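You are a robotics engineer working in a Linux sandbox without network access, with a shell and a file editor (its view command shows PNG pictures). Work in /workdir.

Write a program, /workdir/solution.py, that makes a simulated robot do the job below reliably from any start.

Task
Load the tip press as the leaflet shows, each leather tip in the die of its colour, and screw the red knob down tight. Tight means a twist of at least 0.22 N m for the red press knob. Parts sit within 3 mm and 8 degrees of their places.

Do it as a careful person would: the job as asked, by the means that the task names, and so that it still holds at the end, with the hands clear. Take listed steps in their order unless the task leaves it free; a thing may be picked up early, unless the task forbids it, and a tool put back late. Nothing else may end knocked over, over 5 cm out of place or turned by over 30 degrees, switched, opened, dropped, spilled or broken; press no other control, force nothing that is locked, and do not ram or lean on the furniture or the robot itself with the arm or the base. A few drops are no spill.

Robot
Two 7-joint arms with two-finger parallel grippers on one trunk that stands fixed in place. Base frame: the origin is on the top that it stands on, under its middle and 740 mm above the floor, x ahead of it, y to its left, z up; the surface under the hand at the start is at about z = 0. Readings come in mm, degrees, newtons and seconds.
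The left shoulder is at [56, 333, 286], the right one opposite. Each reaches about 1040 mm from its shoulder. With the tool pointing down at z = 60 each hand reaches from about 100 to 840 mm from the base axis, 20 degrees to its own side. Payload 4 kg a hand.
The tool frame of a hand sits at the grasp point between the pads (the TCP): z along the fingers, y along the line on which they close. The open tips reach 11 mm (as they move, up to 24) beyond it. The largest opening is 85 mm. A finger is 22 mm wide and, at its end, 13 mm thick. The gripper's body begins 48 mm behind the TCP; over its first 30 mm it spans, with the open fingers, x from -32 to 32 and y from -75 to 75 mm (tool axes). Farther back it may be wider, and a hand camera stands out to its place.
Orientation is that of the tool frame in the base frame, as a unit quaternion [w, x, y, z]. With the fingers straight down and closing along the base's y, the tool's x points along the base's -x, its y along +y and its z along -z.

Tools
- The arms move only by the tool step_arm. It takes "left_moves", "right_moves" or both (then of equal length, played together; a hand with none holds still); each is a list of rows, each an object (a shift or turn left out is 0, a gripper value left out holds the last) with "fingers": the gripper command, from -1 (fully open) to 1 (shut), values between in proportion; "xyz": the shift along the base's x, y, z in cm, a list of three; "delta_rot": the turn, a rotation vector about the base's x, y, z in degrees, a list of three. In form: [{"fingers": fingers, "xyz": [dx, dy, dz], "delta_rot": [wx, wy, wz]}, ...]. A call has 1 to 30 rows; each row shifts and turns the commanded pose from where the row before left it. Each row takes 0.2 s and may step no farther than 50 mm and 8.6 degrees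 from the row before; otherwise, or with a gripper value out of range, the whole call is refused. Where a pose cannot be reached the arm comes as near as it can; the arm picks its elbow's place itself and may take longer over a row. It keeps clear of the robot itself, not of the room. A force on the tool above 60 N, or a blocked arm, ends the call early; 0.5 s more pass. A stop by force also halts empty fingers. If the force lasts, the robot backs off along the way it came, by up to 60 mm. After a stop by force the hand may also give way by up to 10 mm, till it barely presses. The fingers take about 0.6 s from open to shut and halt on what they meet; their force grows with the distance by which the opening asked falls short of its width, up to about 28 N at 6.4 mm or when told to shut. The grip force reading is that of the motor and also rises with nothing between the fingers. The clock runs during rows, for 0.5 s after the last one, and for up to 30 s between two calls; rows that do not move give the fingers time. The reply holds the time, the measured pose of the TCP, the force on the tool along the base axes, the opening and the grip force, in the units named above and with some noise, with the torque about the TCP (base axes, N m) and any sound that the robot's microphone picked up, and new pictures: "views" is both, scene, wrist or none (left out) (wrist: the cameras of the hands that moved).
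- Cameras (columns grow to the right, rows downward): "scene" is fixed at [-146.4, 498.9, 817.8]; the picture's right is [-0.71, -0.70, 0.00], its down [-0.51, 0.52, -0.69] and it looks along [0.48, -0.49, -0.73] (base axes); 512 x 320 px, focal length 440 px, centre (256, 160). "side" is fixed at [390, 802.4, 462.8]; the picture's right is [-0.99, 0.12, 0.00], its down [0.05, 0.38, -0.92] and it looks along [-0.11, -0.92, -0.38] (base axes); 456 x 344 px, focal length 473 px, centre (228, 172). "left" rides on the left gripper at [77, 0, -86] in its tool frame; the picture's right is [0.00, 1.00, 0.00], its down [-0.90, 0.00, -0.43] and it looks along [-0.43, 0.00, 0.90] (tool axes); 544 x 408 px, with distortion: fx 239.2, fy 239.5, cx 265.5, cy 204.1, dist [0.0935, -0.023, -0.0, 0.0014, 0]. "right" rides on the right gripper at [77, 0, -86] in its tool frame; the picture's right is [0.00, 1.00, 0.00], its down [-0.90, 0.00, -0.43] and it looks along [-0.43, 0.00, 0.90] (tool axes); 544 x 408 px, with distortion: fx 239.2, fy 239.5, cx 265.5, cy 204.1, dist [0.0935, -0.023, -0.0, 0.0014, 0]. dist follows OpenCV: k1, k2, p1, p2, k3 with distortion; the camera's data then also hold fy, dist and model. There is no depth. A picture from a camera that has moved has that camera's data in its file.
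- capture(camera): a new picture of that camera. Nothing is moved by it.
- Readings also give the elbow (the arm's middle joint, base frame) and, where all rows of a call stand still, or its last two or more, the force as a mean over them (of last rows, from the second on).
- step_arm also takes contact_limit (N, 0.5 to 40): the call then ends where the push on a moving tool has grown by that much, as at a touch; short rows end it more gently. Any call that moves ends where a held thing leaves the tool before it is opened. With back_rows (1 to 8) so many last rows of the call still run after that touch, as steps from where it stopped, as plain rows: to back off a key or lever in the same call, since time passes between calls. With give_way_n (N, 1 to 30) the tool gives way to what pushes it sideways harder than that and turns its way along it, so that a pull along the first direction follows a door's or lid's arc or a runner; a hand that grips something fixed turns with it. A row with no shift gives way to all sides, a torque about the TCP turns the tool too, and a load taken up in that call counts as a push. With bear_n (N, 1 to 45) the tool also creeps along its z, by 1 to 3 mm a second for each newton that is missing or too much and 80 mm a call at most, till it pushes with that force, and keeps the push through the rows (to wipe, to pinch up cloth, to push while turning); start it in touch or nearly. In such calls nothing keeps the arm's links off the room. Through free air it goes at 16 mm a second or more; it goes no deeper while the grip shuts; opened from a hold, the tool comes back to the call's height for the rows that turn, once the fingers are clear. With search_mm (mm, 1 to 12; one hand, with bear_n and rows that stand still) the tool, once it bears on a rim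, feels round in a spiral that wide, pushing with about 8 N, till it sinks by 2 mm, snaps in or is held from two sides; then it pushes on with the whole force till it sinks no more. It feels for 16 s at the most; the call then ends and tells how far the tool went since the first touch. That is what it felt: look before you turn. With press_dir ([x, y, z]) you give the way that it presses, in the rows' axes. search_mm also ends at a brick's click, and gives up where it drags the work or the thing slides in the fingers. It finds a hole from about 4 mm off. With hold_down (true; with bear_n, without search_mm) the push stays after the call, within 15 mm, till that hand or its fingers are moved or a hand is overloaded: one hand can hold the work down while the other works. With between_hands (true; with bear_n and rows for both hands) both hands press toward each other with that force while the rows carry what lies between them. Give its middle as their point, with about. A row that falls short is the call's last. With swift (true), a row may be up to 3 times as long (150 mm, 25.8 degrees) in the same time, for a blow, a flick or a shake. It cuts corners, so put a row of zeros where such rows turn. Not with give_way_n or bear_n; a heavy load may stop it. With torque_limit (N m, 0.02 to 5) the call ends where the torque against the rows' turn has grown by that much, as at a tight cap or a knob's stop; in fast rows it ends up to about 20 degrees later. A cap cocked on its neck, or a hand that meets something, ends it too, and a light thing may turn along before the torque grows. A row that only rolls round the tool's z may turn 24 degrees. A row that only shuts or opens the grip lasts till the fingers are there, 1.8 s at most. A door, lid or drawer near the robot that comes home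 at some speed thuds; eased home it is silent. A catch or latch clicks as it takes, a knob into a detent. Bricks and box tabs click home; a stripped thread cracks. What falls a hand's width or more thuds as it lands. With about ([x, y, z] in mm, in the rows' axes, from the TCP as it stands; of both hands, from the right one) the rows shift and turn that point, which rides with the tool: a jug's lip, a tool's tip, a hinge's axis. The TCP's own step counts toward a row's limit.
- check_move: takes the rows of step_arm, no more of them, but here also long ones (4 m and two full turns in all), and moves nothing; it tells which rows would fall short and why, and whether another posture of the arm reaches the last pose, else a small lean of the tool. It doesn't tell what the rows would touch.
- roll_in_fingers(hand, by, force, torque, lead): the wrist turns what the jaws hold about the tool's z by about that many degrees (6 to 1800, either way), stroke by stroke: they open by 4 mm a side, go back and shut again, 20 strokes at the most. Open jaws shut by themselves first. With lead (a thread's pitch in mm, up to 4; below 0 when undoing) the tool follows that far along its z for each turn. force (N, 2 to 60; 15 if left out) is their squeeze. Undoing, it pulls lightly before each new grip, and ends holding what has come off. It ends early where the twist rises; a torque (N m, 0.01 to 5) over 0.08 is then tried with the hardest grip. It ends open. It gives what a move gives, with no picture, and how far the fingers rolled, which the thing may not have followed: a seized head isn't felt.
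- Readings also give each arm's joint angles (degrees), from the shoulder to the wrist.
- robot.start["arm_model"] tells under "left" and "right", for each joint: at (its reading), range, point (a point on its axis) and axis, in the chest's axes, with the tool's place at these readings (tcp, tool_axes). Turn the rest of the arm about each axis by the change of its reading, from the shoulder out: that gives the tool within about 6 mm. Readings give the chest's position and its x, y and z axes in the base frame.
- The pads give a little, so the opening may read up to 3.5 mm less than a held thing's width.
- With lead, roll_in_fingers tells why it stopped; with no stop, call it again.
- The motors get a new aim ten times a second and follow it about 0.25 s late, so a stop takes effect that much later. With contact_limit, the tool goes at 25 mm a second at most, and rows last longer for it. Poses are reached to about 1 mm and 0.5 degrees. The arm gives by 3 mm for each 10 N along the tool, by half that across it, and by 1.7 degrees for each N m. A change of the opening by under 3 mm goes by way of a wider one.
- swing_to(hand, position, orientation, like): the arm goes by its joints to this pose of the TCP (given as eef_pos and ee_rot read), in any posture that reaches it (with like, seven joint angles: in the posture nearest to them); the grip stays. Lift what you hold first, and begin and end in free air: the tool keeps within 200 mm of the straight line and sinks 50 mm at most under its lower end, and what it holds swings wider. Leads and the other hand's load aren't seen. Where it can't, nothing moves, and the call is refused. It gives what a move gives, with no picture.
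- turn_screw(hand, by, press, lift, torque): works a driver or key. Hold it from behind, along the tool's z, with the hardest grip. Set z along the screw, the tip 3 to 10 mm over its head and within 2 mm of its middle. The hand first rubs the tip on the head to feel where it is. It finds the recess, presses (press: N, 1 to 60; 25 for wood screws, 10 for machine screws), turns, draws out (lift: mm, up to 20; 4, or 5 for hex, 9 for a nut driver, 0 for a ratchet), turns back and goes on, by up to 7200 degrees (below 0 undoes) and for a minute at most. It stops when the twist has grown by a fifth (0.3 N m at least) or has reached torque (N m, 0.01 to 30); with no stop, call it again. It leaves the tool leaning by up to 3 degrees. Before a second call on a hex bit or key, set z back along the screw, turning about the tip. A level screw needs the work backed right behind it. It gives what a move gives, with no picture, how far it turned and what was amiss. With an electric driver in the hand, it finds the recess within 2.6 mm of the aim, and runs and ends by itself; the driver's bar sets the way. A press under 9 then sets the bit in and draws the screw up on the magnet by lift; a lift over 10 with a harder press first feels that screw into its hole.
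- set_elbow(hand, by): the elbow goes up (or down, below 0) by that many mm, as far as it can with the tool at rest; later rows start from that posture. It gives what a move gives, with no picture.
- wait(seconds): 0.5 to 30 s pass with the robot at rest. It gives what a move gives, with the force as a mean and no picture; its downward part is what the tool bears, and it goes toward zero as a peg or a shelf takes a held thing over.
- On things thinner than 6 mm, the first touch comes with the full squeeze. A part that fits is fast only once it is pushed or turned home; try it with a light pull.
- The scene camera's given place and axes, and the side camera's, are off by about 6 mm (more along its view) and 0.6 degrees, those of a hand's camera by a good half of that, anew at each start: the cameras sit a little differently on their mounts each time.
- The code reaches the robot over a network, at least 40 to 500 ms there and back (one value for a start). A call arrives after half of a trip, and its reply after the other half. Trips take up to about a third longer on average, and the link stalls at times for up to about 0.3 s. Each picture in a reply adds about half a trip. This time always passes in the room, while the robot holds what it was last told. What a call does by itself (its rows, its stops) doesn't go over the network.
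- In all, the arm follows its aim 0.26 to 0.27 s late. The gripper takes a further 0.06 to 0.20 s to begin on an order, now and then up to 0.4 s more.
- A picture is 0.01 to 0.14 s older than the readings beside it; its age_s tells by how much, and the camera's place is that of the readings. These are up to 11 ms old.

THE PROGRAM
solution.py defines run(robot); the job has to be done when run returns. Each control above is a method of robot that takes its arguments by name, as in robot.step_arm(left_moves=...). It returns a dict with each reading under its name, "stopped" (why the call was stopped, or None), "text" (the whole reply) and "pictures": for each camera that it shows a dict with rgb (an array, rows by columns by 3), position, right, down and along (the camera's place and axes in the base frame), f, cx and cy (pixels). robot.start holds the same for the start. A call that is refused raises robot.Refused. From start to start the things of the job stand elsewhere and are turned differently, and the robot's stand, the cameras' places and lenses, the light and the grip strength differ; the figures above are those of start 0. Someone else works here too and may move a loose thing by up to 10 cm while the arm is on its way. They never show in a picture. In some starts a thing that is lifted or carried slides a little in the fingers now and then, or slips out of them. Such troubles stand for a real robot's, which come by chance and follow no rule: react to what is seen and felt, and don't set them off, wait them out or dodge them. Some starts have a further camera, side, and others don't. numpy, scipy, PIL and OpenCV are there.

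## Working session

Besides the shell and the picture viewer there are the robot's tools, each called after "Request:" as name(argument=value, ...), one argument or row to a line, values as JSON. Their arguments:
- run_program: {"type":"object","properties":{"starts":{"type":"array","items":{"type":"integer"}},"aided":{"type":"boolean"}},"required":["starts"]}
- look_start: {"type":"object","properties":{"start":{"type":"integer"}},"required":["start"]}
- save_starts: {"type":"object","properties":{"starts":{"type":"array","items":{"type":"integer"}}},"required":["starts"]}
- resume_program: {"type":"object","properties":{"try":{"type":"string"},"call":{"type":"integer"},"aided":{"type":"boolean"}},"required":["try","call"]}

Start 0 reads:
t: 0.0
left_eef_pos: [439.5, 320.0, 322.4]
left_ee_rot: [0.001, 0.0, 1.0, 0.0]
left_ft_force: [0.5, -0.9, -0.4]
left_torque: [0.01, -0.03, 0.02]
left_gripper_width: 85.1
left_grip_force: 0.0
left_joint angles: [-51.4, 30.9, -84.2, 91.1, 30.8, 86.0, 145.8]
left_elbow: [184.5, 501.4, 647.7]
right_eef_pos: [371.9, -57.1, 322.2]
right_ee_rot: [0.0, 0.001, 1.0, 0.0]
right_ft_force: [0.1, -0.1, 0.0]
right_torque: [0.02, 0.0, -0.02]
right_gripper_width: 85.0
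right_grip_force: 0.1
right_joint angles: [33.5, 15.1, -10.0, 86.4, 2.6, 78.8, 136.3]
right_elbow: [153.3, -272.6, 694.6]
chest position: [0.0, -0.2, 285.7]
chest axes: [[1.0, -0.0004, 0.0], [0.0004, 1.0, 0.0], [0.0, 0.0, 1.0]]
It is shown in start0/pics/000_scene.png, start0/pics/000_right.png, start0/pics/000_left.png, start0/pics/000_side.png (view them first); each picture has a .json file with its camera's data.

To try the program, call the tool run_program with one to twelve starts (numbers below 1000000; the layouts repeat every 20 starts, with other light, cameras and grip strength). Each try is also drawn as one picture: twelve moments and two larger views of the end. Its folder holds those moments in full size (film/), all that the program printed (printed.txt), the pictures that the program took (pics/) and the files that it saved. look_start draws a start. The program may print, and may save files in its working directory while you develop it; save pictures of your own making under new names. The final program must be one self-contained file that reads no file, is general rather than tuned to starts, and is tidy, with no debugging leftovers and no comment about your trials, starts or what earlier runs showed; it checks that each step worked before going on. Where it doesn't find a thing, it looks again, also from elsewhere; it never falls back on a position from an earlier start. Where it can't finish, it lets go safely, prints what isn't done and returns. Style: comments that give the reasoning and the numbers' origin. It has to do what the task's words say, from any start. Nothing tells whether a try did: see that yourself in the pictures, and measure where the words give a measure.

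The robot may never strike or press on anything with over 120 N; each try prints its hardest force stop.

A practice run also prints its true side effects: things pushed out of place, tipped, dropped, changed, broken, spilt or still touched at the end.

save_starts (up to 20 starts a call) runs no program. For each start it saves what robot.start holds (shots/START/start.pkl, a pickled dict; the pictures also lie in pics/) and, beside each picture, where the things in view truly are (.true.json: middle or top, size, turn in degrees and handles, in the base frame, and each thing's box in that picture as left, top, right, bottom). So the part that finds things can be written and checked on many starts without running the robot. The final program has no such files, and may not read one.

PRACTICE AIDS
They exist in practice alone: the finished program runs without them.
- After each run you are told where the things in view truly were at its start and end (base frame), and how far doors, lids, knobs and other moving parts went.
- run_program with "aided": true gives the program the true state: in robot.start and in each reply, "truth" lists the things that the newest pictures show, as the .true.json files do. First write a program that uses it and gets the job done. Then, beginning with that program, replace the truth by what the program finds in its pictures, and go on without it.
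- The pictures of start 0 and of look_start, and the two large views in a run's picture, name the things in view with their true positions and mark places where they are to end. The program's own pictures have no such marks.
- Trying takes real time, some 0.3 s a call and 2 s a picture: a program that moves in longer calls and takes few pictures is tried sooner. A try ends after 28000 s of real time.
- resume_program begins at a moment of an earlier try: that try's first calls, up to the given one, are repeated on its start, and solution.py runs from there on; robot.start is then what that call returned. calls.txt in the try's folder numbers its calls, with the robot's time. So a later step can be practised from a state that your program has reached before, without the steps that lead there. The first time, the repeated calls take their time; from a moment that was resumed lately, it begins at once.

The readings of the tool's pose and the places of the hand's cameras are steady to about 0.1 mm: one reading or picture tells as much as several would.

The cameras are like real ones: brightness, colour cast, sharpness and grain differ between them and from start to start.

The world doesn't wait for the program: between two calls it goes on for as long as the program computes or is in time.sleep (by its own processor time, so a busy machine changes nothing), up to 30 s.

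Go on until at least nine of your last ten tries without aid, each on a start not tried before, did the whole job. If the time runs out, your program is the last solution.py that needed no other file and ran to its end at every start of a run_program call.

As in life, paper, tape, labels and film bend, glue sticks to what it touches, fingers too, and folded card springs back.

```bash
cd /workdir; ls -laR . | head -50; cat start0/pics/*.json; nproc; free -g; python3 -c "import sys, numpy, scipy, cv2; print(sys.version, numpy.__version__, scipy.__version__, cv2.__version__)"
```

```text
.:
total 16
drwxr-xr-x  4 agent agent 4096 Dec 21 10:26 .
drwxr-xr-x 22 root  root  4096 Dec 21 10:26 ..
drwxr-xr-x  2 agent agent 4096 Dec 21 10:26 pics
drwxr-xr-x  3 agent agent 4096 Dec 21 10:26 start0

./pics:
total 8
drwxr-xr-x 2 agent agent 4096 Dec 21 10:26 .
drwxr-xr-x 4 agent agent 4096 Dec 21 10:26 ..

./start0:
total 12
drwxr-xr-x 3 agent agent 4096 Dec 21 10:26 .
drwxr-xr-x 4 agent agent 4096 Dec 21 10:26 ..
drwxr-xr-x 2 agent agent 4096 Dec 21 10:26 pics

./start0/pics:
total 1036
drwxr-xr-x 2 agent agent   4096 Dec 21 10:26 .
drwxr-xr-x 3 agent agent   4096 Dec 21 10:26 ..
-rw-r--r-- 1 agent agent    268 Jan  1  1970 000_left.json
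-rw-r--r-- 1 agent agent 255046 Jan  1  1970 000_left.png
-rw-r--r-- 1 agent agent    265 Jan  1  1970 000_right.json
-rw-r--r-- 1 agent agent 294589 Jan  1  1970 000_right.png
-rw-r--r-- 1 agent agent    195 Jan  1  1970 000_scene.json
-rw-r--r-- 1 agent agent 257845 Jan  1  1970 000_scene.png
-rw-r--r-- 1 agent agent    195 Jan  1  1970 000_side.json
-rw-r--r-- 1 agent agent 224452 Jan  1  1970 000_side.png
{"position": [361.9, 319.5, 408.5], "right": [-0.0007, 1.0, -0.0001], "down": [0.9025, 0.0007, 0.4306], "along": [0.4306, 0.0002, -0.9025], "f": 239.2, "cx": 265.5, "cy": 204.1, "fy": 239.5, "dist": [0.0935, -0.023, -0.0, 0.0014, 0], "model": "radial", "age_s": 0.087}{"position": [295.5, -56.9, 408.5], "right": [0.0005, 1.0, 0.0005], "down": [0.903, -0.0006, 0.4296], "along": [0.4296, 0.0002, -0.903], "f": 239.2, "cx": 265.5, "cy": 204.1, "fy": 239.5, "dist": [0.0935, -0.023, -0.0, 0.0014, 0], "model": "radial", "age_s": 0.078}{"position": [-146.4, 498.9, 817.8], "right": [-0.7115, -0.7027, 0.0], "down": [-0.5095, 0.5159, -0.6887], "along": [0.4839, -0.49, -0.7251], "f": 439.6, "cx": 256.0, "cy": 160.0, "age_s": 0.064}{"position": [390.0, 802.4, 462.8], "right": [-0.9924, 0.1229, 0.0], "down": [0.0469, 0.3792, -0.9241], "along": [-0.1135, -0.9171, -0.3821], "f": 472.6, "cx": 228.0, "cy": 172.0, "age_s": 0.073}2
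               total        used        free      shared  buff/cache   available
Mem:               3           0           3           0           0           3
Swap:              0           0           0
3.13.15 (main, Aug  5 2026, 12:25:43) [GCC 15.3.0] 2.3.5 1.16.1 4.12.0
```

View /workdir/start0/pics/000_scene.png

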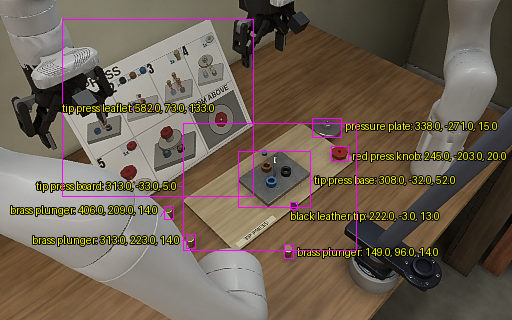

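View /workdir/start0/pics/000_right.png

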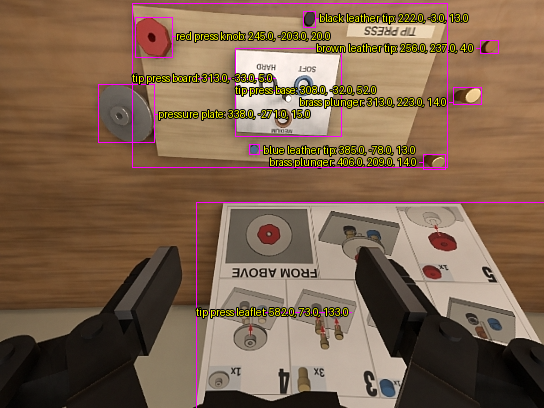

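View /workdir/start0/pics/000_left.png

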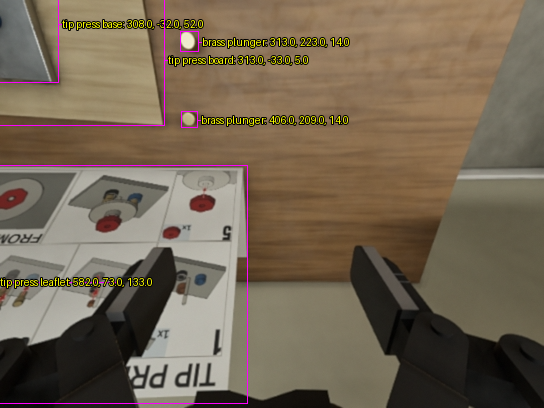

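View /workdir/start0/pics/000_side.png

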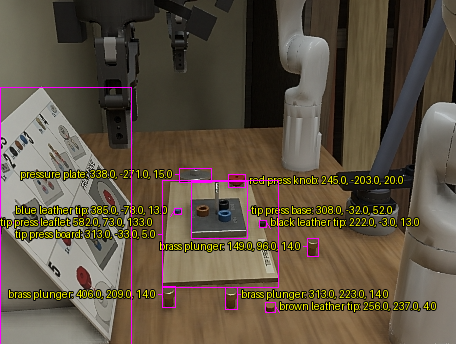

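Request:
save_starts(
  starts=[0,1,2,3,4,5,6,7,8,9,10,11,12,13,14,15,16,17,18,19],
)

```text
shots/0: start.pkl, pics/000_scene.true.json, pics/000_right.true.json, pics/000_left.true.json, pics/000_side.true.json
shots/1: start.pkl, pics/000_scene.true.json, pics/000_right.true.json, pics/000_left.true.json, pics/000_side.true.json
shots/2: start.pkl, pics/000_scene.true.json, pics/000_right.true.json, pics/000_left.true.json, pics/000_side.true.json
shots/3: start.pkl, pics/000_scene.true.json, pics/000_right.true.json, pics/000_left.true.json, pics/000_side.true.json
shots/4: start.pkl, pics/000_scene.true.json, pics/000_right.true.json, pics/000_left.true.json, pics/000_side.true.json
shots/5: start.pkl, pics/000_scene.true.json, pics/000_right.true.json, pics/000_left.true.json, pics/000_side.true.json
shots/6: start.pkl, pics/000_scene.true.json, pics/000_right.true.json, pics/000_left.true.json, pics/000_side.true.json
shots/7: start.pkl, pics/000_scene.true.json, pics/000_right.true.json, pics/000_left.true.json, pics/000_side.true.json
shots/8: start.pkl, pics/000_scene.true.json, pics/000_right.true.json, pics/000_left.true.json, pics/000_side.true.json
shots/9: start.pkl, pics/000_scene.true.json, pics/000_right.true.json, pics/000_left.true.json, pics/000_side.true.json
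shots/10: start.pkl, pics/000_scene.true.json, pics/000_right.true.json, pics/000_left.true.json, pics/000_side.true.json
shots/11: start.pkl, pics/000_scene.true.json, pics/000_right.true.json, pics/000_left.true.json, pics/000_side.true.json
shots/12: start.pkl, pics/000_scene.true.json, pics/000_right.true.json, pics/000_left.true.json, pics/000_side.true.json
shots/13: start.pkl, pics/000_scene.true.json, pics/000_right.true.json, pics/000_left.true.json, pics/000_side.true.json
shots/14: start.pkl, pics/000_scene.true.json, pics/000_right.true.json, pics/000_left.true.json, pics/000_side.true.json
shots/15: start.pkl, pics/000_scene.true.json, pics/000_right.true.json, pics/000_left.true.json, pics/000_side.true.json
shots/16: start.pkl, pics/000_scene.true.json, pics/000_right.true.json, pics/000_left.true.json, pics/000_side.true.json
shots/17: start.pkl, pics/000_scene.true.json, pics/000_right.true.json, pics/000_left.true.json, pics/000_side.true.json
shots/18: start.pkl, pics/000_scene.true.json, pics/000_right.true.json, pics/000_left.true.json, pics/000_side.true.json
shots/19: start.pkl, pics/000_scene.true.json, pics/000_right.true.json, pics/000_left.true.json, pics/000_side.true.json
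```

```bash
cd /workdir; ls -R shots | head -40; cat shots/0/pics/*scene.true.json; python3 -c "
import pickle
d=pickle.load(open('shots/0/start.pkl','rb'))
for k,v in d.items():
    if k=='pictures':
        for c,p in v.items(): print(c,{a:(b if a!='rgb' else b.shape) for a,b in p.items()})
    else: print(k,repr(v))
"
```

```text
shots:
0
1
10
11
12
13
14
15
16
17
18
19
2
3
4
5
6
7
8
9

shots/0:
pics
start.pkl

shots/0/pics:
000_left.json
000_left.png
000_left.true.json
000_right.json
000_right.png
000_right.true.json
000_scene.json
000_scene.png
000_scene.true.json
000_side.json
000_side.png
000_side.true.json

{"time_s": 0.0, "things": [{"name": "tip press base", "centre": [308.0, -32.0, 52.0], "size": [140.0, 104.0, 85.0], "yaw": -93.0, "tilt": 0, "foot_top_z": [9.0, 94.0], "box": [238, 151, 310, 207]}, {"name": "blue leather tip", "centre": [385.0, -78.0, 13.0], "size": [14.0, 14.0, 8.0], "yaw": 60.0, "tilt": 0, "foot_top_z": [9.0, 17.0]}, {"name": "brass plunger", "centre": [406.0, 209.0, 14.0], "size": [19.0, 19.0, 28.0], "yaw": 76.0, "tilt": 0, "foot_top_z": [0.0, 28.0], "box": [164, 206, 173, 219]}, {"name": "brown leather tip", "centre": [256.0, 237.0, 4.0], "size": [14.0, 14.0, 8.0], "yaw": 10.0, "tilt": 0, "foot_top_z": [0.0, 8.0]}, {"name": "brass plunger", "centre": [313.0, 223.0, 14.0], "size": [19.0, 19.0, 28.0], "yaw": 146.0, "tilt": 0, "foot_top_z": [0.0, 28.0], "box": [186, 234, 195, 248]}, {"name": "black leather tip", "centre": [222.0, -3.0, 13.0], "size": [14.0, 14.0, 8.0], "yaw": 27.0, "tilt": 0, "foot_top_z": [9.0, 17.0], "box": [290, 202, 297, 209]}, {"name": "brass plunger", "centre": [149.0, 96.0, 14.0], "size": [19.0, 19.0, 28.0], "yaw": 22.0, "tilt": 0, "foot_top_z": [0.0, 28.0], "box": [284, 244, 293, 258]}, {"name": "pressure plate", "centre":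 [338.0, -271.0, 15.0], "size": [78.0, 78.0, 20.0], "yaw": 108.0, "tilt": 7, "foot_top_z": [-1.0, 31.0], "box": [312, 118, 341, 137]}, {"name": "red press knob", "centre": [245.0, -203.0, 20.0], "size": [39.0, 39.0, 21.0], "yaw": -36.0, "tilt": 0, "foot_top_z": [9.0, 30.0], "box": [331, 146, 348, 161]}, {"name": "tip press board", "centre": [313.0, -33.0, 5.0], "size": [400.0, 190.0, 9.0], "yaw": -93.0, "tilt": 0, "foot_top_z": [0.0, 9.0], "box": [183, 123, 356, 250]}, {"name": "tip press leaflet", "centre": [582.0, 73.0, 133.0], "size": [420.0, 193.0, 265.0], "yaw": -90.0, "tilt": 0, "foot_top_z": [0.0, 265.0], "box": [62, 19, 253, 196]}]}stopped None
text 't: 0.0\nleft_eef_pos: [439.5, 320.0, 322.4]\nleft_ee_rot: [0.001, 0.0, 1.0, 0.0]\nleft_ft_force: [0.5, -0.9, -0.4]\nleft_torque: [0.01, -0.03, 0.02]\nleft_gripper_width: 85.1\nleft_grip_force: 0.0\nleft_joint angles: [-51.4, 30.9, -84.2, 91.1, 30.8, 86.0, 145.8]\nleft_elbow: [184.5, 501.4, 647.7]\nright_eef_pos: [371.9, -57.1, 322.2]\nright_ee_rot: [0.0, 0.001, 1.0, 0.0]\nright_ft_force: [0.1, -0.1, 0.0]\nright_torque: [0.02, 0.0, -0.02]\nright_gripper_width: 85.0\nright_grip_force: 0.1\nright_joint angles: [33.5, 15.1, -10.0, 86.4, 2.6, 78.8, 136.3]\nright_elbow: [153.3, -272.6, 694.6]\nchest position: [0.0, -0.2, 285.7]\nchest axes: [[1.0, -0.0004, 0.0], [0.0004, 1.0, 0.0], [0.0, 0.0, 1.0]]'
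t 0.0
left_eef_pos [439.5, 320.0, 322.4]
left_ee_rot [0.001, 0.0, 1.0, 0.0]
left_ft_force [0.5, -0.9, -0.4]
left_torque [0.01, -0.03, 0.02]
left_gripper_width 85.1
left_grip_force 0.0
left_joint angles [-51.4, 30.9, -84.2, 91.1, 30.8, 86.0, 145.8]
left_elbow [184.5, 501.4, 647.7]
right_eef_pos [371.9, -57.1, 322.2]
right_ee_rot [0.0, 0.001, 1.0, 0.0]
right_ft_force [0.1, -0.1, 0.0]
right_torque [0.02, 0.0, -0.02]
right_gripper_width 85.0
right_grip_force 0.1
right_joint angles [33.5, 15.1, -10.0, 86.4, 2.6, 78.8, 136.3]
right_elbow [153.3, -272.6, 694.6]
chest position [0.0, -0.2, 285.7]
chest axes [[1.0, -0.0004, 0.0], [0.0004, 1.0, 0.0], [0.0, 0.0, 1.0]]
scene {'position': array([-146.4,  498.9,  817.8]), 'right': array([-0.7115, -0.7027,  0.    ]), 'down': array([-0.5095,  0.5159, -0.6887]), 'along': array([ 0.4839, -0.49  , -0.7251]), 'f': 439.6, 'cx': 256.0, 'cy': 160.0, 'age_s': 0.064, 'rgb': (320, 512, 3)}
right {'position': array([295.5, -56.9, 408.5]), 'right': array([5.e-04, 1.e+00, 5.e-04]), 'down': array([ 9.030e-01, -6.000e-04,  4.296e-01]), 'along': array([ 4.296e-01,  2.000e-04, -9.030e-01]), 'f': 239.2, 'cx': 265.5, 'cy': 204.1, 'fy': 239.5, 'dist': array([ 0.0935, -0.023 , -0.    ,  0.0014,  0.    ]), 'model': 'radial', 'age_s': 0.078, 'rgb': (408, 544, 3)}
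left {'position': array([361.9, 319.5, 408.5]), 'right': array([-7.e-04,  1.e+00, -1.e-04]), 'down': array([9.025e-01, 7.000e-04, 4.306e-01]), 'along': array([ 4.306e-01,  2.000e-04, -9.025e-01]), 'f': 239.2, 'cx': 265.5, 'cy': 204.1, 'fy': 239.5, 'dist': array([ 0.0935, -0.023 , -0.    ,  0.0014,  0.    ]), 'model': 'radial', 'age_s': 0.087, 'rgb': (408, 544, 3)}
side {'position': array([390. , 802.4, 462.8]), 'right': array([-0.9924,  0.1229,  0.    ]), 'down': array([ 0.0469,  0.3792, -0.9241]), 'along': array([-0.1135, -0.9171, -0.3821]), 'f': 472.6, 'cx': 228.0, 'cy': 172.0, 'age_s': 0.073, 'rgb': (344, 456, 3)}
arm_model {'left': {'at': [-51.44, 30.86, -84.17, 91.14, 30.77, 85.95, 145.83], 'range': [[-175.0, 175.0], [-126.0, 126.0], [-175.0, 175.0], [2.0, 145.0], [-175.0, 175.0], [-117.0, 117.0], [-175.0, 175.0]], 'point': [[60.0, 330.0, -128.3], [55.8, 333.4, 0.0], [118.1, 421.7, 180.6], [182.4, 501.4, 364.5], [351.7, 380.0, 353.3], [439.0, 320.6, 346.0], [439.1, 320.4, 178.6]], 'axis': [[0.0, 0.0, -1.0], [-0.7819, 0.6234, 0.0], [0.3197, 0.401, 0.8585], [0.453, 0.7311, -0.5102], [0.8257, -0.5599, -0.0692], [0.5612, 0.8277, 0.0002], [0.0013, -0.0006, -1.0]], 'slides': [False, False, False, False, False, False, False], 'tcp': [439.3, 320.3, 36.5], 'tool_axes': [[-1.0, -0.0004, -0.0013], [-0.0004, 1.0, -0.0006], [0.0013, -0.0006, -1.0]]}, 'right': {'at': [33.52, 15.09, -9.98, 86.36, 2.64, 78.78, 136.3], 'range': [[-175.0, 175.0], [-126.0, 126.0], [-175.0, 175.0], [2.0, 145.0], [-175.0, 175.0], [-117.0, 117.0], [-175.0, 175.0]], 'point': [[60.0, -330.0, -128.3], [63.0, -334.5, 0.0], [112.1, -309.6, 203.2], [153.4, -274.7, 406.6], [297.0, -128.8, 366.3], [372.0, -57.0, 345.7], [371.9, -56.8, 178.3]], 'axis': [[0.0, 0.0, 1.0], [-0.5522, 0.8337, 0.0], [-0.217, -0.1437, -0.9655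], [-0.6834, 0.7287, 0.0451], [-0.7094, -0.6774, 0.1944], [-0.6906, 0.7232, -0.0001], [-0.0002, -0.0001, 1.0]], 'slides': [False, False, False, False, False, False, False], 'tcp': [371.9, -56.8, 36.2], 'tool_axes': [[-1.0, 0.0005, -0.0002], [0.0005, 1.0, 0.0001], [0.0002, 0.0001, -1.0]]}}
```

```bash
cd /workdir; cat > truthlist.py <<'E'
import json,glob,pickle,sys
for s in range(20):
    d=pickle.load(open(f'shots/{s}/start.pkl','rb'))
    th={}
    for f in glob.glob(f'shots/{s}/pics/*.true.json'):
        for t in json.load(open(f))['things']:
            th[(t['name'],tuple(t['centre']))]=t
    print('--',s,d['left_eef_pos'],d['right_eef_pos'],list(d['pictures']), d['chest position'], d['pictures']['scene']['position'],d['pictures']['right']['f'],d['pictures']['right']['rgb'].shape)
    for k in sorted(th):
        t=th[k]; print('   ',t['name'],t['centre'],t['size'],t['yaw'],t['tilt'],t['foot_top_z'], {a:b for a,b in t.items() if a not in ('name','centre','size','yaw','tilt','foot_top_z','box')} or '')
E
python3 truthlist.py
```

```text
-- 0 [439.5, 320.0, 322.4] [371.9, -57.1, 322.2] ['scene', 'right', 'left', 'side'] [0.0, -0.2, 285.7] [-146.4  498.9  817.8] 239.2 (408, 544, 3)
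    black leather tip [222.0, -3.0, 13.0] [14.0, 14.0, 8.0] 27.0 0 [9.0, 17.0] 
    blue leather tip [385.0, -78.0, 13.0] [14.0, 14.0, 8.0] 60.0 0 [9.0, 17.0] 
    brass plunger [149.0, 96.0, 14.0] [19.0, 19.0, 28.0] 22.0 0 [0.0, 28.0] 
    brass plunger [313.0, 223.0, 14.0] [19.0, 19.0, 28.0] 146.0 0 [0.0, 28.0] 
    brass plunger [406.0, 209.0, 14.0] [19.0, 19.0, 28.0] 76.0 0 [0.0, 28.0] 
    brown leather tip [256.0, 237.0, 4.0] [14.0, 14.0, 8.0] 10.0 0 [0.0, 8.0] 
    pressure plate [338.0, -271.0, 15.0] [78.0, 78.0, 20.0] 108.0 7 [-1.0, 31.0] 
    red press knob [245.0, -203.0, 20.0] [39.0, 39.0, 21.0] -36.0 0 [9.0, 30.0] 
    tip press base [308.0, -32.0, 52.0] [140.0, 104.0, 85.0] -93.0 0 [9.0, 94.0] 
    tip press board [313.0, -33.0, 5.0] [400.0, 190.0, 9.0] -93.0 0 [0.0, 9.0] 
    tip press leaflet [582.0, 73.0, 133.0] [420.0, 193.0, 265.0] -90.0 0 [0.0, 265.0] 
-- 1 [440.5, 132.3, 262.7] [453.2, -300.6, 306.6] ['scene', 'right', 'left', 'side'] [0.1, 0.1, 285.9] [ -34.5 -191.4  951.6] 239.2 (408, 544, 3)
    black leather tip [431.0, -71.0, 4.0] [14.0, 14.0, 8.0] -135.0 0 [0.0, 8.0] 
    blue leather tip [135.0, 166.0, 4.0] [14.0, 14.0, 8.0] -154.0 0 [0.0, 8.0] 
    brass plunger [397.0, -2.0, 23.0] [19.0, 19.0, 28.0] 118.0 0 [9.0, 37.0] 
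    brass plunger [410.0, 209.0, 14.0] [19.0, 19.0, 28.0] -124.0 0 [0.0, 28.0] 
    brass plunger [432.0, -147.0, 14.0] [19.0, 19.0, 28.0] 178.0 0 [0.0, 28.0] 
    brown leather tip [315.0, 59.0, 13.0] [14.0, 14.0, 8.0] 14.0 0 [9.0, 17.0] 
    pressure plate [421.0, -306.0, 10.0] [78.0, 78.0, 20.0] 42.0 0 [0.0, 20.0] 
    red press knob [237.0, -256.0, 20.0] [39.0, 39.0, 21.0] -143.0 0 [9.0, 30.0] 
    tip press base [260.0, -54.0, 52.0] [140.0, 104.0, 85.0] 57.0 0 [9.0, 94.0] 
    tip press board [318.0, -60.0, 5.0] [400.0, 190.0, 9.0] -90.0 0 [0.0, 9.0] 
    tip press leaflet [568.0, 43.0, 133.0] [420.0, 193.0, 265.0] -88.0 0 [0.0, 265.0] 
-- 2 [501.3, 209.9, 257.0] [434.9, -149.6, 311.4] ['scene', 'right', 'left', 'side'] [0.0, 0.1, 286.0] [-73.5 456.5 700. ] 239.2 (408, 544, 3)
    black leather tip [312.0, 202.0, 4.0] [14.0, 14.0, 8.0] -101.0 0 [0.0, 8.0] 
    blue leather tip [296.0, -258.0, 13.0] [14.0, 14.0, 8.0] -164.0 0 [9.0, 17.0] 
    brass plunger [320.0, 163.0, 14.0] [19.0, 19.0, 28.0] -137.0 0 [0.0, 28.0] 
    brass plunger [384.0, 159.0, 14.0] [19.0, 19.0, 28.0] -138.0 0 [0.0, 28.0] 
    brass plunger [473.0, -159.0, 9.0] [19.0, 19.0, 28.0] 14.0 82 [-4.0, 22.0] 
    brown leather tip [256.0, 174.0, 4.0] [14.0, 14.0, 8.0] -111.0 0 [0.0, 8.0] 
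    pressure plate [221.0, -280.0, 17.0] [78.0, 78.0, 20.0] 98.0 10 [-1.0, 34.0] 
    red press knob [136.0, 2.0, 11.0] [39.0, 39.0, 21.0] -166.0 0 [0.0, 21.0] 
    tip press base [278.0, -63.0, 52.0] [140.0, 104.0, 85.0] 97.0 0 [9.0, 94.0] 
    tip press board [313.0, -70.0, 5.0] [400.0, 190.0, 9.0] -93.0 0 [0.0, 9.0] 
    tip press leaflet [596.0, -123.0, 133.0] [420.0, 193.0, 265.0] -97.0 0 [0.0, 265.0] 
-- 3 [478.2, 258.4, 353.1] [449.9, -94.3, 270.3] ['scene', 'right', 'left', 'side'] [0.1, 0.0, 285.8] [-172.2  375.7  892.7] 239.2 (408, 544, 3)
    black leather tip [300.0, 99.0, 13.0] [14.0, 14.0, 8.0] 47.0 0 [9.0, 17.0] 
    blue leather tip [300.0, 224.0, 4.0] [14.0, 14.0, 8.0] 133.0 0 [0.0, 8.0] 
    brass plunger [127.0, 70.0, 14.0] [19.0, 19.0, 28.0] 174.0 0 [0.0, 28.0] 
    brass plunger [351.0, -69.0, 23.0] [19.0, 19.0, 28.0] 119.0 0 [9.0, 37.0] 
    brass plunger [397.0, 194.0, 14.0] [19.0, 19.0, 28.0] 175.0 0 [0.0, 28.0] 
    brown leather tip [204.0, -245.0, 4.0] [14.0, 14.0, 8.0] 125.0 0 [0.0, 8.0] 
    pressure plate [103.0, -61.0, 10.0] [78.0, 78.0, 20.0] -3.0 0 [0.0, 20.0] 
    red press knob [180.0, 123.0, 20.0] [39.0, 39.0, 21.0] 55.0 0 [9.0, 30.0] 
    tip press base [263.0, -10.0, 52.0] [140.0, 104.0, 85.0] -90.0 0 [9.0, 94.0] 
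    tip press board [268.0, -10.0, 5.0] [400.0, 190.0, 9.0] -90.0 0 [0.0, 9.0] 
    tip press leaflet [520.0, -58.0, 133.0] [420.0, 193.0, 265.0] -82.0 0 [0.0, 265.0] 
-- 4 [435.0, 149.2, 259.7] [529.5, -302.6, 259.7] ['scene', 'right', 'left', 'side'] [-0.1, 0.0, 285.8] [-325.   321.9  679.8] 239.2 (408, 544, 3)
    black leather tip [184.0, -21.0, 4.0] [14.0, 14.0, 8.0] -169.0 0 [0.0, 8.0] 
    blue leather tip [255.0, 148.0, 4.0] [14.0, 14.0, 8.0] -129.0 0 [0.0, 8.0] 
    brass plunger [188.0, 84.0, 14.0] [19.0, 19.0, 28.0] 139.0 0 [0.0, 28.0] 
    brass plunger [390.0, -37.0, 23.0] [19.0, 19.0, 28.0] -12.0 0 [9.0, 37.0] 
    brass plunger [433.0, 154.0, 14.0] [19.0, 19.0, 28.0] -98.0 0 [0.0, 28.0] 
    brown leather tip [132.0, 35.0, 4.0] [14.0, 14.0, 8.0] 89.0 0 [0.0, 8.0] 
    pressure plate [330.0, -232.0, 19.0] [78.0, 78.0, 20.0] 71.0 0 [9.0, 29.0] 
    red press knob [154.0, -108.0, 11.0] [39.0, 39.0, 21.0] 140.0 0 [0.0, 21.0] 
    tip press base [297.0, -86.0, 52.0] [140.0, 104.0, 85.0] 103.0 0 [9.0, 94.0] 
    tip press board [318.0, -60.0, 5.0] [400.0, 190.0, 9.0] -90.0 0 [0.0, 9.0] 
    tip press leaflet [587.0, -157.0, 133.0] [420.0, 193.0, 265.0] -77.0 0 [0.0, 265.0] 
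-- 5 [482.0, 339.9, 307.9] [453.7, -74.1, 354.5] ['scene', 'right', 'left', 'side'] [0.1, 0.1, 285.8] [388.4 639.4 830.4] 239.2 (408, 544, 3)
    black leather tip [299.0, 114.0, 13.0] [14.0, 14.0, 8.0] -22.0 0 [9.0, 17.0] 
    blue leather tip [276.0, 177.0, 4.0] [14.0, 14.0, 8.0] -100.0 0 [0.0, 8.0] 
    brass plunger [54.0, -89.0, 14.0] [19.0, 19.0, 28.0] 169.0 0 [0.0, 28.0] 
    brass plunger [209.0, -112.0, 23.0] [19.0, 19.0, 28.0] -79.0 0 [9.0, 37.0] 
    brass plunger [213.0, 2.0, 23.0] [19.0, 19.0, 28.0] -79.0 0 [9.0, 37.0] 
    pressure plate [81.0, -224.0, 10.0] [78.0, 78.0, 20.0] -104.0 0 [0.0, 20.0] 
    red press knob [75.0, 99.0, 11.0] [39.0, 39.0, 21.0] 122.0 0 [0.0, 21.0] 
    tip press base [179.0, 190.0, 47.0] [140.0, 104.0, 85.0] -87.0 4 [0.0, 95.0] 
    tip press board [230.0, -73.0, 5.0] [400.0, 190.0, 9.0] -93.0 0 [0.0, 9.0] 
    tip press leaflet [469.0, -33.0, 133.0] [420.0, 193.0, 265.0] -92.0 0 [0.0, 265.0] 
-- 6 [411.2, 575.8, 275.0] [369.0, 74.1, 346.6] ['scene', 'right', 'left', 'side'] [0.0, 0.0, 286.0] [ 522.7 -533.7  699. ] 239.2 (408, 544, 3)
    black leather tip [123.0, -26.0, 4.0] [14.0, 14.0, 8.0] 41.0 0 [0.0, 8.0] 
    blue leather tip [346.0, 89.0, 13.0] [14.0, 14.0, 8.0] 12.0 0 [9.0, 17.0] 
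    brass plunger [76.0, 155.0, 14.0] [19.0, 19.0, 28.0] 91.0 0 [0.0, 28.0] 
    brass plunger [105.0, 249.0, 9.0] [19.0, 19.0, 28.0] -158.0 82 [-4.0, 22.0] 
    brass plunger [259.0, 303.0, 14.0] [19.0, 19.0, 28.0] -149.0 0 [0.0, 28.0] 
    brown leather tip [314.0, 250.0, 7.0] [14.0, 14.0, 8.0] 3.0 90 [-1.0, 15.0] 
    pressure plate [174.0, -204.0, 10.0] [78.0, 78.0, 20.0] 86.0 0 [0.0, 20.0] 
    red press knob [234.0, 156.0, 20.0] [39.0, 39.0, 21.0] -151.0 0 [9.0, 30.0] 
    tip press base [263.0, 40.0, 52.0] [140.0, 104.0, 85.0] -90.0 0 [9.0, 94.0] 
    tip press board [268.0, 40.0, 5.0] [400.0, 190.0, 9.0] -90.0 0 [0.0, 9.0] 
    tip press leaflet [488.0, 29.0, 133.0] [420.0, 193.0, 265.0] -88.0 0 [0.0, 265.0] 
-- 7 [429.2, 458.8, 358.7] [376.2, 1.5, 284.0] ['scene', 'right', 'left', 'side'] [-0.1, -0.2, 285.9] [ -83.2  -24.2 1085. ] 239.2 (408, 544, 3)
    black leather tip [299.0, 66.0, 13.0] [14.0, 14.0, 8.0] 118.0 0 [9.0, 17.0] 
    blue leather tip [294.0, 137.0, 13.0] [14.0, 14.0, 8.0] -32.0 0 [9.0, 17.0] 
    brass plunger [7.0, 101.0, 14.0] [19.0, 19.0, 28.0] -154.0 0 [0.0, 28.0] 
    brass plunger [156.0, 194.0, 23.0] [19.0, 19.0, 28.0] 13.0 0 [9.0, 37.0] 
    brass plunger [278.0, 330.0, 14.0] [19.0, 19.0, 28.0] 26.0 0 [0.0, 28.0] 
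    brown leather tip [249.0, 370.0, 4.0] [14.0, 14.0, 8.0] -16.0 0 [0.0, 8.0] 
    pressure plate [279.0, -101.0, 19.0] [78.0, 78.0, 20.0] -43.0 0 [9.0, 29.0] 
    red press knob [129.0, -130.0, 11.0] [39.0, 39.0, 21.0] -42.0 0 [0.0, 21.0] 
    tip press base [184.0, 67.0, 52.0] [140.0, 104.0, 85.0] -125.0 0 [9.0, 94.0] 
    tip press board [218.0, 90.0, 5.0] [400.0, 190.0, 9.0] -90.0 0 [0.0, 9.0] 
    tip press leaflet [487.0, 39.0, 133.0] [420.0, 193.0, 265.0] -92.0 0 [0.0, 265.0] 
-- 8 [419.1, 189.2, 348.7] [413.4, -201.2, 335.0] ['scene', 'right', 'left', 'side'] [0.0, 0.0, 285.6] [-267.6  424.2  662.8] 239.2 (408, 544, 3)
    black leather tip [259.0, 80.0, 13.0] [14.0, 14.0, 8.0] 108.0 0 [9.0, 17.0] 
    blue leather tip [126.0, -239.0, 4.0] [14.0, 14.0, 8.0] -31.0 0 [0.0, 8.0] 
    brass plunger [200.0, 180.0, 14.0] [19.0, 19.0, 28.0] -126.0 0 [0.0, 28.0] 
    brass plunger [394.0, -7.0, 14.0] [19.0, 19.0, 28.0] 72.0 0 [0.0, 28.0] 
    brass plunger [395.0, 119.0, 14.0] [19.0, 19.0, 28.0] 102.0 0 [0.0, 28.0] 
    brown leather tip [79.0, -86.0, 4.0] [14.0, 14.0, 8.0] -19.0 0 [0.0, 8.0] 
    pressure plate [318.0, -336.0, 10.0] [78.0, 78.0, 20.0] 81.0 0 [0.0, 20.0] 
    red press knob [183.0, -312.0, 11.0] [39.0, 39.0, 21.0] 128.0 0 [0.0, 21.0] 
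    tip press base [219.0, -39.0, 52.0] [140.0, 104.0, 85.0] -43.0 0 [9.0, 94.0] 
    tip press board [268.0, -60.0, 5.0] [400.0, 190.0, 9.0] -90.0 0 [0.0, 9.0] 
    tip press leaflet [530.0, -88.0, 133.0] [420.0, 193.0, 265.0] -88.0 0 [0.0, 265.0] 
-- 9 [500.0, 213.2, 283.6] [445.9, -112.5, 258.9] ['scene', 'right', 'left', 'side'] [0.0, 0.2, 285.8] [ 351. -530.  746.] 239.2 (408, 544, 3)
    black leather tip [394.0, -125.0, 13.0] [14.0, 14.0, 8.0] 177.0 0 [9.0, 17.0] 
    blue leather tip [276.0, 67.0, 13.0] [14.0, 14.0, 8.0] 38.0 0 [9.0, 17.0] 
    brass plunger [407.0, 155.0, 23.0] [19.0, 19.0, 28.0] -19.0 0 [9.0, 37.0] 
    brass plunger [436.0, -66.0, 14.0] [19.0, 19.0, 28.0] -109.0 0 [0.0, 28.0] 
    brass plunger [443.0, 108.0, 14.0] [19.0, 19.0, 28.0] 59.0 0 [0.0, 28.0] 
    brown leather tip [334.0, 215.0, 4.0] [14.0, 14.0, 8.0] -116.0 0 [0.0, 8.0] 
    pressure plate [320.0, -191.0, 19.0] [78.0, 78.0, 20.0] -170.0 0 [9.0, 29.0] 
    red press knob [133.0, 20.0, 11.0] [39.0, 39.0, 21.0] -3.0 0 [0.0, 21.0] 
    tip press base [311.0, -41.0, 52.0] [140.0, 104.0, 85.0] -90.0 0 [9.0, 94.0] 
    tip press board [316.0, -41.0, 5.0] [400.0, 190.0, 9.0] -90.0 0 [0.0, 9.0] 
    tip press leaflet [590.0, 28.0, 133.0] [420.0, 193.0, 265.0] -94.0 0 [0.0, 265.0] 
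-- 10 [440.6, 131.8, 274.0] [480.2, -254.7, 340.4] ['scene', 'right', 'left', 'side'] [0.1, 0.1, 285.8] [ 438.6 -717.7  669.2] 239.2 (408, 544, 3)
    black leather tip [249.0, 214.0, 4.0] [14.0, 14.0, 8.0] -20.0 0 [0.0, 8.0] 
    blue leather tip [273.0, 95.0, 13.0] [14.0, 14.0, 8.0] 143.0 0 [9.0, 17.0] 
    brass plunger [163.0, -111.0, 14.0] [19.0, 19.0, 28.0] 101.0 0 [0.0, 28.0] 
    brass plunger [200.0, 82.0, 9.0] [19.0, 19.0, 28.0] -124.0 82 [-4.0, 22.0] 
    brass plunger [301.0, 177.0, 14.0] [19.0, 19.0, 28.0] -91.0 0 [0.0, 28.0] 
    brown leather tip [437.0, -87.0, 4.0] [14.0, 14.0, 8.0] -73.0 0 [0.0, 8.0] 
    pressure plate [339.0, -283.0, 16.0] [78.0, 78.0, 20.0] 83.0 8 [-1.0, 32.0] 
    red press knob [426.0, -177.0, 14.0] [39.0, 39.0, 21.0] 89.0 30 [-8.0, 36.0] 
    tip press base [264.0, -97.0, 50.0] [140.0, 104.0, 85.0] 0.0 1 [6.0, 95.0] 
    tip press board [318.0, -60.0, 5.0] [400.0, 190.0, 9.0] -90.0 0 [0.0, 9.0] 
    tip press leaflet [585.0, 32.0, 133.0] [420.0, 193.0, 265.0] -97.0 0 [0.0, 265.0] 
-- 11 [420.2, 344.9, 325.5] [376.1, -15.4, 354.6] ['scene', 'right', 'left', 'side'] [0.1, -0.0, 285.7] [ 423.6 -685.5  395.7] 239.2 (408, 544, 3)
    black leather tip [329.0, 200.0, 13.0] [14.0, 14.0, 8.0] -16.0 0 [9.0, 17.0] 
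    blue leather tip [169.0, 257.0, 4.0] [14.0, 14.0, 8.0] 119.0 0 [0.0, 8.0] 
    brass plunger [77.0, 100.0, 14.0] [19.0, 19.0, 28.0] -47.0 0 [0.0, 28.0] 
    brass plunger [159.0, -31.0, 14.0] [19.0, 19.0, 28.0] -18.0 0 [0.0, 28.0] 
    brass plunger [452.0, 35.0, 14.0] [19.0, 19.0, 28.0] -31.0 180 [0.0, 28.0] 
    brown leather tip [433.0, 161.0, 4.0] [14.0, 14.0, 8.0] 81.0 180 [0.0, 8.0] 
    pressure plate [271.0, -130.0, 19.0] [78.0, 78.0, 20.0] 75.0 0 [9.0, 29.0] 
    red press knob [153.0, 138.0, 11.0] [39.0, 39.0, 21.0] 66.0 0 [0.0, 21.0] 
    tip press base [294.0, 89.0, 52.0] [140.0, 104.0, 85.0] 18.0 0 [9.0, 94.0] 
    tip press board [318.0, 40.0, 5.0] [400.0, 190.0, 9.0] -90.0 0 [0.0, 9.0] 
    tip press leaflet [569.0, 76.0, 133.0] [420.0, 193.0, 265.0] -96.0 0 [0.0, 265.0] 
-- 12 [473.5, 266.0, 310.0] [429.9, -163.3, 340.6] ['scene', 'right', 'left', 'side'] [0.1, -0.0, 285.8] [-82.7 440.2 807.5] 239.2 (408, 544, 3)
    black leather tip [260.0, 248.0, 4.0] [14.0, 14.0, 8.0] -72.0 0 [0.0, 8.0] 
    blue leather tip [413.0, 198.0, 4.0] [14.0, 14.0, 8.0] 23.0 0 [0.0, 8.0] 
    brass plunger [385.0, 111.0, 23.0] [19.0, 19.0, 28.0] -51.0 0 [9.0, 37.0] 
    brass plunger [397.0, 17.0, 23.0] [19.0, 19.0, 28.0] 167.0 0 [9.0, 37.0] 
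    brass plunger [415.0, -36.0, 23.0] [19.0, 19.0, 28.0] 2.0 0 [9.0, 37.0] 
    brown leather tip [155.0, -173.0, 4.0] [14.0, 14.0, 8.0] 148.0 0 [0.0, 8.0] 
    pressure plate [394.0, -211.0, 19.0] [78.0, 78.0, 20.0] 180.0 0 [9.0, 29.0] 
    red press knob [305.0, 101.0, 20.0] [39.0, 39.0, 21.0] -92.0 0 [9.0, 30.0] 
    tip press base [223.0, -27.0, 49.0] [140.0, 104.0, 85.0] -149.0 5 [-1.0, 99.0] 
    tip press board [329.0, -19.0, 5.0] [400.0, 190.0, 9.0] -90.0 0 [0.0, 9.0] 
    tip press leaflet [573.0, 70.0, 133.0] [420.0, 193.0, 265.0] -95.0 0 [0.0, 265.0] 
-- 13 [487.9, 239.2, 251.8] [438.8, -137.9, 260.0] ['scene', 'right', 'left', 'side'] [-0.1, -0.1, 285.8] [302.9 793.7 476.7] 239.2 (408, 544, 3)
    black leather tip [213.0, 75.0, 4.0] [14.0, 14.0, 8.0] 155.0 0 [0.0, 8.0] 
    blue leather tip [336.0, 235.0, 4.0] [14.0, 14.0, 8.0] 86.0 0 [0.0, 8.0] 
    brass plunger [146.0, 51.0, 14.0] [19.0, 19.0, 28.0] 13.0 0 [0.0, 28.0] 
    brass plunger [251.0, 270.0, 14.0] [19.0, 19.0, 28.0] 131.0 0 [0.0, 28.0] 
    brass plunger [263.0, -71.0, 23.0] [19.0, 19.0, 28.0] 148.0 0 [9.0, 37.0] 
    brown leather tip [162.0, 209.0, 4.0] [14.0, 14.0, 8.0] 81.0 0 [0.0, 8.0] 
    pressure plate [140.0, -78.0, 10.0] [78.0, 78.0, 20.0] -123.0 0 [0.0, 20.0] 
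    red press knob [115.0, -186.0, 11.0] [39.0, 39.0, 21.0] 149.0 0 [0.0, 21.0] 
    tip press base [364.0, 1.0, 52.0] [140.0, 104.0, 85.0] 170.0 0 [9.0, 94.0] 
    tip press board [335.0, -15.0, 5.0] [400.0, 190.0, 9.0] -86.0 0 [0.0, 9.0] 
    tip press leaflet [599.0, 50.0, 133.0] [420.0, 193.0, 265.0] -91.0 0 [0.0, 265.0] 
-- 14 [474.9, 264.2, 346.2] [437.8, -140.9, 336.3] ['scene', 'right', 'left', 'side'] [-0.0, 0.1, 285.9] [360.3 648.7 756. ] 239.2 (408, 544, 3)
    black leather tip [86.0, -45.0, 4.0] [14.0, 14.0, 8.0] 37.0 0 [0.0, 8.0] 
    blue leather tip [142.0, 51.0, 4.0] [14.0, 14.0, 8.0] -98.0 0 [0.0, 8.0] 
    brass plunger [91.0, 113.0, 14.0] [19.0, 19.0, 28.0] -26.0 0 [0.0, 28.0] 
    brass plunger [200.0, 229.0, 14.0] [19.0, 19.0, 28.0] 7.0 0 [0.0, 28.0] 
    brass plunger [260.0, 193.0, 9.0] [19.0, 19.0, 28.0] 168.0 82 [-6.0, 24.0] 
    brown leather tip [129.0, -69.0, 4.0] [14.0, 14.0, 8.0] 58.0 0 [0.0, 8.0] 
    pressure plate [325.0, -213.0, 19.0] [78.0, 78.0, 20.0] 28.0 0 [9.0, 29.0] 
    red press knob [223.0, -201.0, 20.0] [39.0, 39.0, 21.0] 80.0 0 [9.0, 30.0] 
    tip press base [300.0, -27.0, 52.0] [140.0, 104.0, 85.0] 118.0 0 [9.0, 94.0] 
    tip press board [279.0, -31.0, 5.0] [400.0, 190.0, 9.0] -91.0 0 [0.0, 9.0] 
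    tip press leaflet [500.0, -16.0, 133.0] [420.0, 193.0, 265.0] -89.0 0 [0.0, 265.0] 
-- 15 [439.3, 134.8, 253.6] [481.7, -251.9, 296.2] ['scene', 'right', 'left', 'side'] [0.0, 0.1, 285.8] [388.6 607.1 611.3] 239.2 (408, 544, 3)
    black leather tip [423.0, 145.0, 4.0] [14.0, 14.0, 8.0] -18.0 0 [0.0, 8.0] 
    blue leather tip [428.0, 74.0, 4.0] [14.0, 14.0, 8.0] 96.0 0 [0.0, 8.0] 
    brass plunger [156.0, -1.0, 14.0] [19.0, 19.0, 28.0] 5.0 0 [0.0, 28.0] 
    brass plunger [305.0, 75.0, 23.0] [19.0, 19.0, 28.0] 164.0 0 [9.0, 37.0] 
    brass plunger [336.0, 213.0, 14.0] [19.0, 19.0, 28.0] 94.0 0 [0.0, 28.0] 
    brown leather tip [144.0, -188.0, 4.0] [14.0, 14.0, 8.0] -157.0 0 [0.0, 8.0] 
    pressure plate [141.0, -89.0, 10.0] [78.0, 78.0, 20.0] 117.0 0 [0.0, 20.0] 
    red press knob [233.0, -309.0, 11.0] [39.0, 39.0, 21.0] 75.0 0 [0.0, 21.0] 
    tip press base [337.0, -60.0, 52.0] [140.0, 104.0, 85.0] 139.0 0 [9.0, 94.0] 
    tip press board [318.0, -60.0, 5.0] [400.0, 190.0, 9.0] -90.0 0 [0.0, 9.0] 
    tip press leaflet [565.0, -75.0, 133.0] [420.0, 193.0, 265.0] -87.0 0 [0.0, 265.0] 
-- 16 [494.8, 441.4, 274.9] [375.9, -16.8, 322.7] ['scene', 'right', 'left', 'side'] [-0.0, 0.1, 285.8] [235.  817.8 711.9] 239.2 (408, 544, 3)
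    black leather tip [314.0, -37.0, 13.0] [14.0, 14.0, 8.0] 26.0 0 [9.0, 17.0] 
    blue leather tip [229.0, -81.0, 13.0] [14.0, 14.0, 8.0] 71.0 0 [9.0, 17.0] 
    brass plunger [215.0, 267.0, 14.0] [19.0, 19.0, 28.0] 148.0 0 [0.0, 28.0] 
    brass plunger [338.0, 40.0, 23.0] [19.0, 19.0, 28.0] -97.0 0 [9.0, 37.0] 
    brass plunger [369.0, 119.0, 23.0] [19.0, 19.0, 28.0] 66.0 0 [9.0, 37.0] 
    brown leather tip [320.0, 363.0, 4.0] [14.0, 14.0, 8.0] -48.0 0 [0.0, 8.0] 
    pressure plate [109.0, -119.0, 10.0] [78.0, 78.0, 20.0] -127.0 0 [0.0, 20.0] 
    red press knob [88.0, 98.0, 11.0] [39.0, 39.0, 21.0] -126.0 0 [0.0, 21.0] 
    tip press base [199.0, 49.0, 48.0] [140.0, 104.0, 85.0] 71.0 6 [-1.0, 97.0] 
    tip press board [321.0, 30.0, 5.0] [400.0, 190.0, 9.0] -93.0 0 [0.0, 9.0] 
    tip press leaflet [590.0, 37.0, 133.0] [420.0, 193.0, 265.0] -87.0 0 [0.0, 265.0] 
-- 17 [478.9, 256.8, 250.3] [421.4, -184.3, 324.2] ['scene', 'right', 'left', 'side'] [-0.0, 0.0, 285.9] [390.4 679.2 577.3] 239.2 (408, 544, 3)
    blue leather tip [404.0, 246.0, 4.0] [14.0, 14.0, 8.0] 123.0 0 [0.0, 8.0] 
    brass plunger [272.0, 112.0, 23.0] [19.0, 19.0, 28.0] -156.0 0 [9.0, 37.0] 
    brass plunger [290.0, 202.0, 14.0] [19.0, 19.0, 28.0] -156.0 0 [0.0, 28.0] 
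    brass plunger [395.0, 4.0, 23.0] [19.0, 19.0, 28.0] 10.0 0 [9.0, 37.0] 
    brown leather tip [242.0, 226.0, 4.0] [14.0, 14.0, 8.0] 160.0 0 [0.0, 8.0] 
    pressure plate [400.0, -195.0, 19.0] [78.0, 78.0, 20.0] 0.0 0 [9.0, 29.0] 
    red press knob [228.0, -247.0, 11.0] [39.0, 39.0, 21.0] 7.0 0 [0.0, 21.0] 
    tip press base [313.0, -10.0, 52.0] [140.0, 104.0, 85.0] -90.0 0 [9.0, 94.0] 
    tip press board [318.0, -10.0, 5.0] [400.0, 190.0, 9.0] -90.0 0 [0.0, 9.0] 
    tip press leaflet [578.0, -56.0, 133.0] [420.0, 193.0, 265.0] -91.0 0 [0.0, 265.0] 
-- 18 [453.2, 433.7, 360.7] [374.1, 39.4, 271.8] ['scene', 'right', 'left', 'side'] [-0.2, 0.1, 285.7] [-142.3 -308.4  929.8] 239.2 (408, 544, 3)
    black leather tip [197.0, 125.0, 4.0] [14.0, 14.0, 8.0] 82.0 0 [0.0, 8.0] 
    blue leather tip [118.0, 52.0, 4.0] [14.0, 14.0, 8.0] 133.0 0 [0.0, 8.0] 
    brass plunger [80.0, 229.0, 14.0] [19.0, 19.0, 28.0] 98.0 0 [0.0, 28.0] 
    brass plunger [118.0, 139.0, 14.0] [19.0, 19.0, 28.0] 88.0 0 [0.0, 28.0] 
    brass plunger [432.0, 193.0, 14.0] [19.0, 19.0, 28.0] 95.0 0 [0.0, 28.0] 
    brown leather tip [257.0, 338.0, 4.0] [14.0, 14.0, 8.0] 174.0 0 [0.0, 8.0] 
    pressure plate [384.0, -130.0, 16.0] [78.0, 78.0, 20.0] -61.0 9 [-2.0, 34.0] 
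    red press knob [171.0, 46.0, 11.0] [39.0, 39.0, 21.0] 56.0 0 [0.0, 21.0] 
    tip press base [352.0, 36.0, 52.0] [140.0, 104.0, 85.0] -42.0 0 [9.0, 94.0] 
    tip press board [318.0, 90.0, 5.0] [400.0, 190.0, 9.0] -90.0 0 [0.0, 9.0] 
    tip press leaflet [566.0, 65.0, 133.0] [420.0, 193.0, 265.0] -87.0 0 [0.0, 265.0] 
-- 19 [436.7, 323.5, 299.5] [376.1, -1.4, 354.2] ['scene', 'right', 'left', 'side'] [0.0, -0.1, 285.8] [-233.3  316.5  836.5] 239.2 (408, 544, 3)
    black leather tip [278.0, 87.0, 13.0] [14.0, 14.0, 8.0] -47.0 0 [9.0, 17.0] 
    blue leather tip [103.0, 12.0, 4.0] [14.0, 14.0, 8.0] 24.0 0 [0.0, 8.0] 
    brass plunger [185.0, 124.0, 23.0] [19.0, 19.0, 28.0] 10.0 0 [9.0, 37.0] 
    brass plunger [186.0, 215.0, 9.0] [19.0, 19.0, 28.0] -14.0 82 [-6.0, 24.0] 
    brass plunger [225.0, 180.0, 23.0] [19.0, 19.0, 28.0] -177.0 0 [9.0, 37.0] 
    brown leather tip [88.0, 147.0, 4.0] [14.0, 14.0, 8.0] 25.0 0 [0.0, 8.0] 
    pressure plate [322.0, -198.0, 19.0] [78.0, 78.0, 20.0] 25.0 0 [9.0, 29.0] 
    red press knob [92.0, -99.0, 11.0] [39.0, 39.0, 21.0] -136.0 0 [0.0, 21.0] 
    tip press base [263.0, -10.0, 52.0] [140.0, 104.0, 85.0] -90.0 0 [9.0, 94.0] 
    tip press board [268.0, -10.0, 5.0] [400.0, 190.0, 9.0] -90.0 0 [0.0, 9.0] 
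    tip press leaflet [537.0, 11.0, 133.0] [420.0, 193.0, 265.0] -79.0 0 [0.0, 265.0] 
```

```bash
cd /workdir; python3 -c "
from PIL import Image
for nm,w,h in (('scene',512,320),('right',544,408)):
  for k in range(2):
    im=Image.new('RGB',(w*3,h*4))
    for i in range(12):
        s=k*12+i
        if s<20: im.paste(Image.open(f'shots/{s}/pics/000_{nm}.png'),((i%3)*w,(i//3)*h))
    im.save(f'pics/m_{nm}{k}.png')
"
```

```text
(no output)
```

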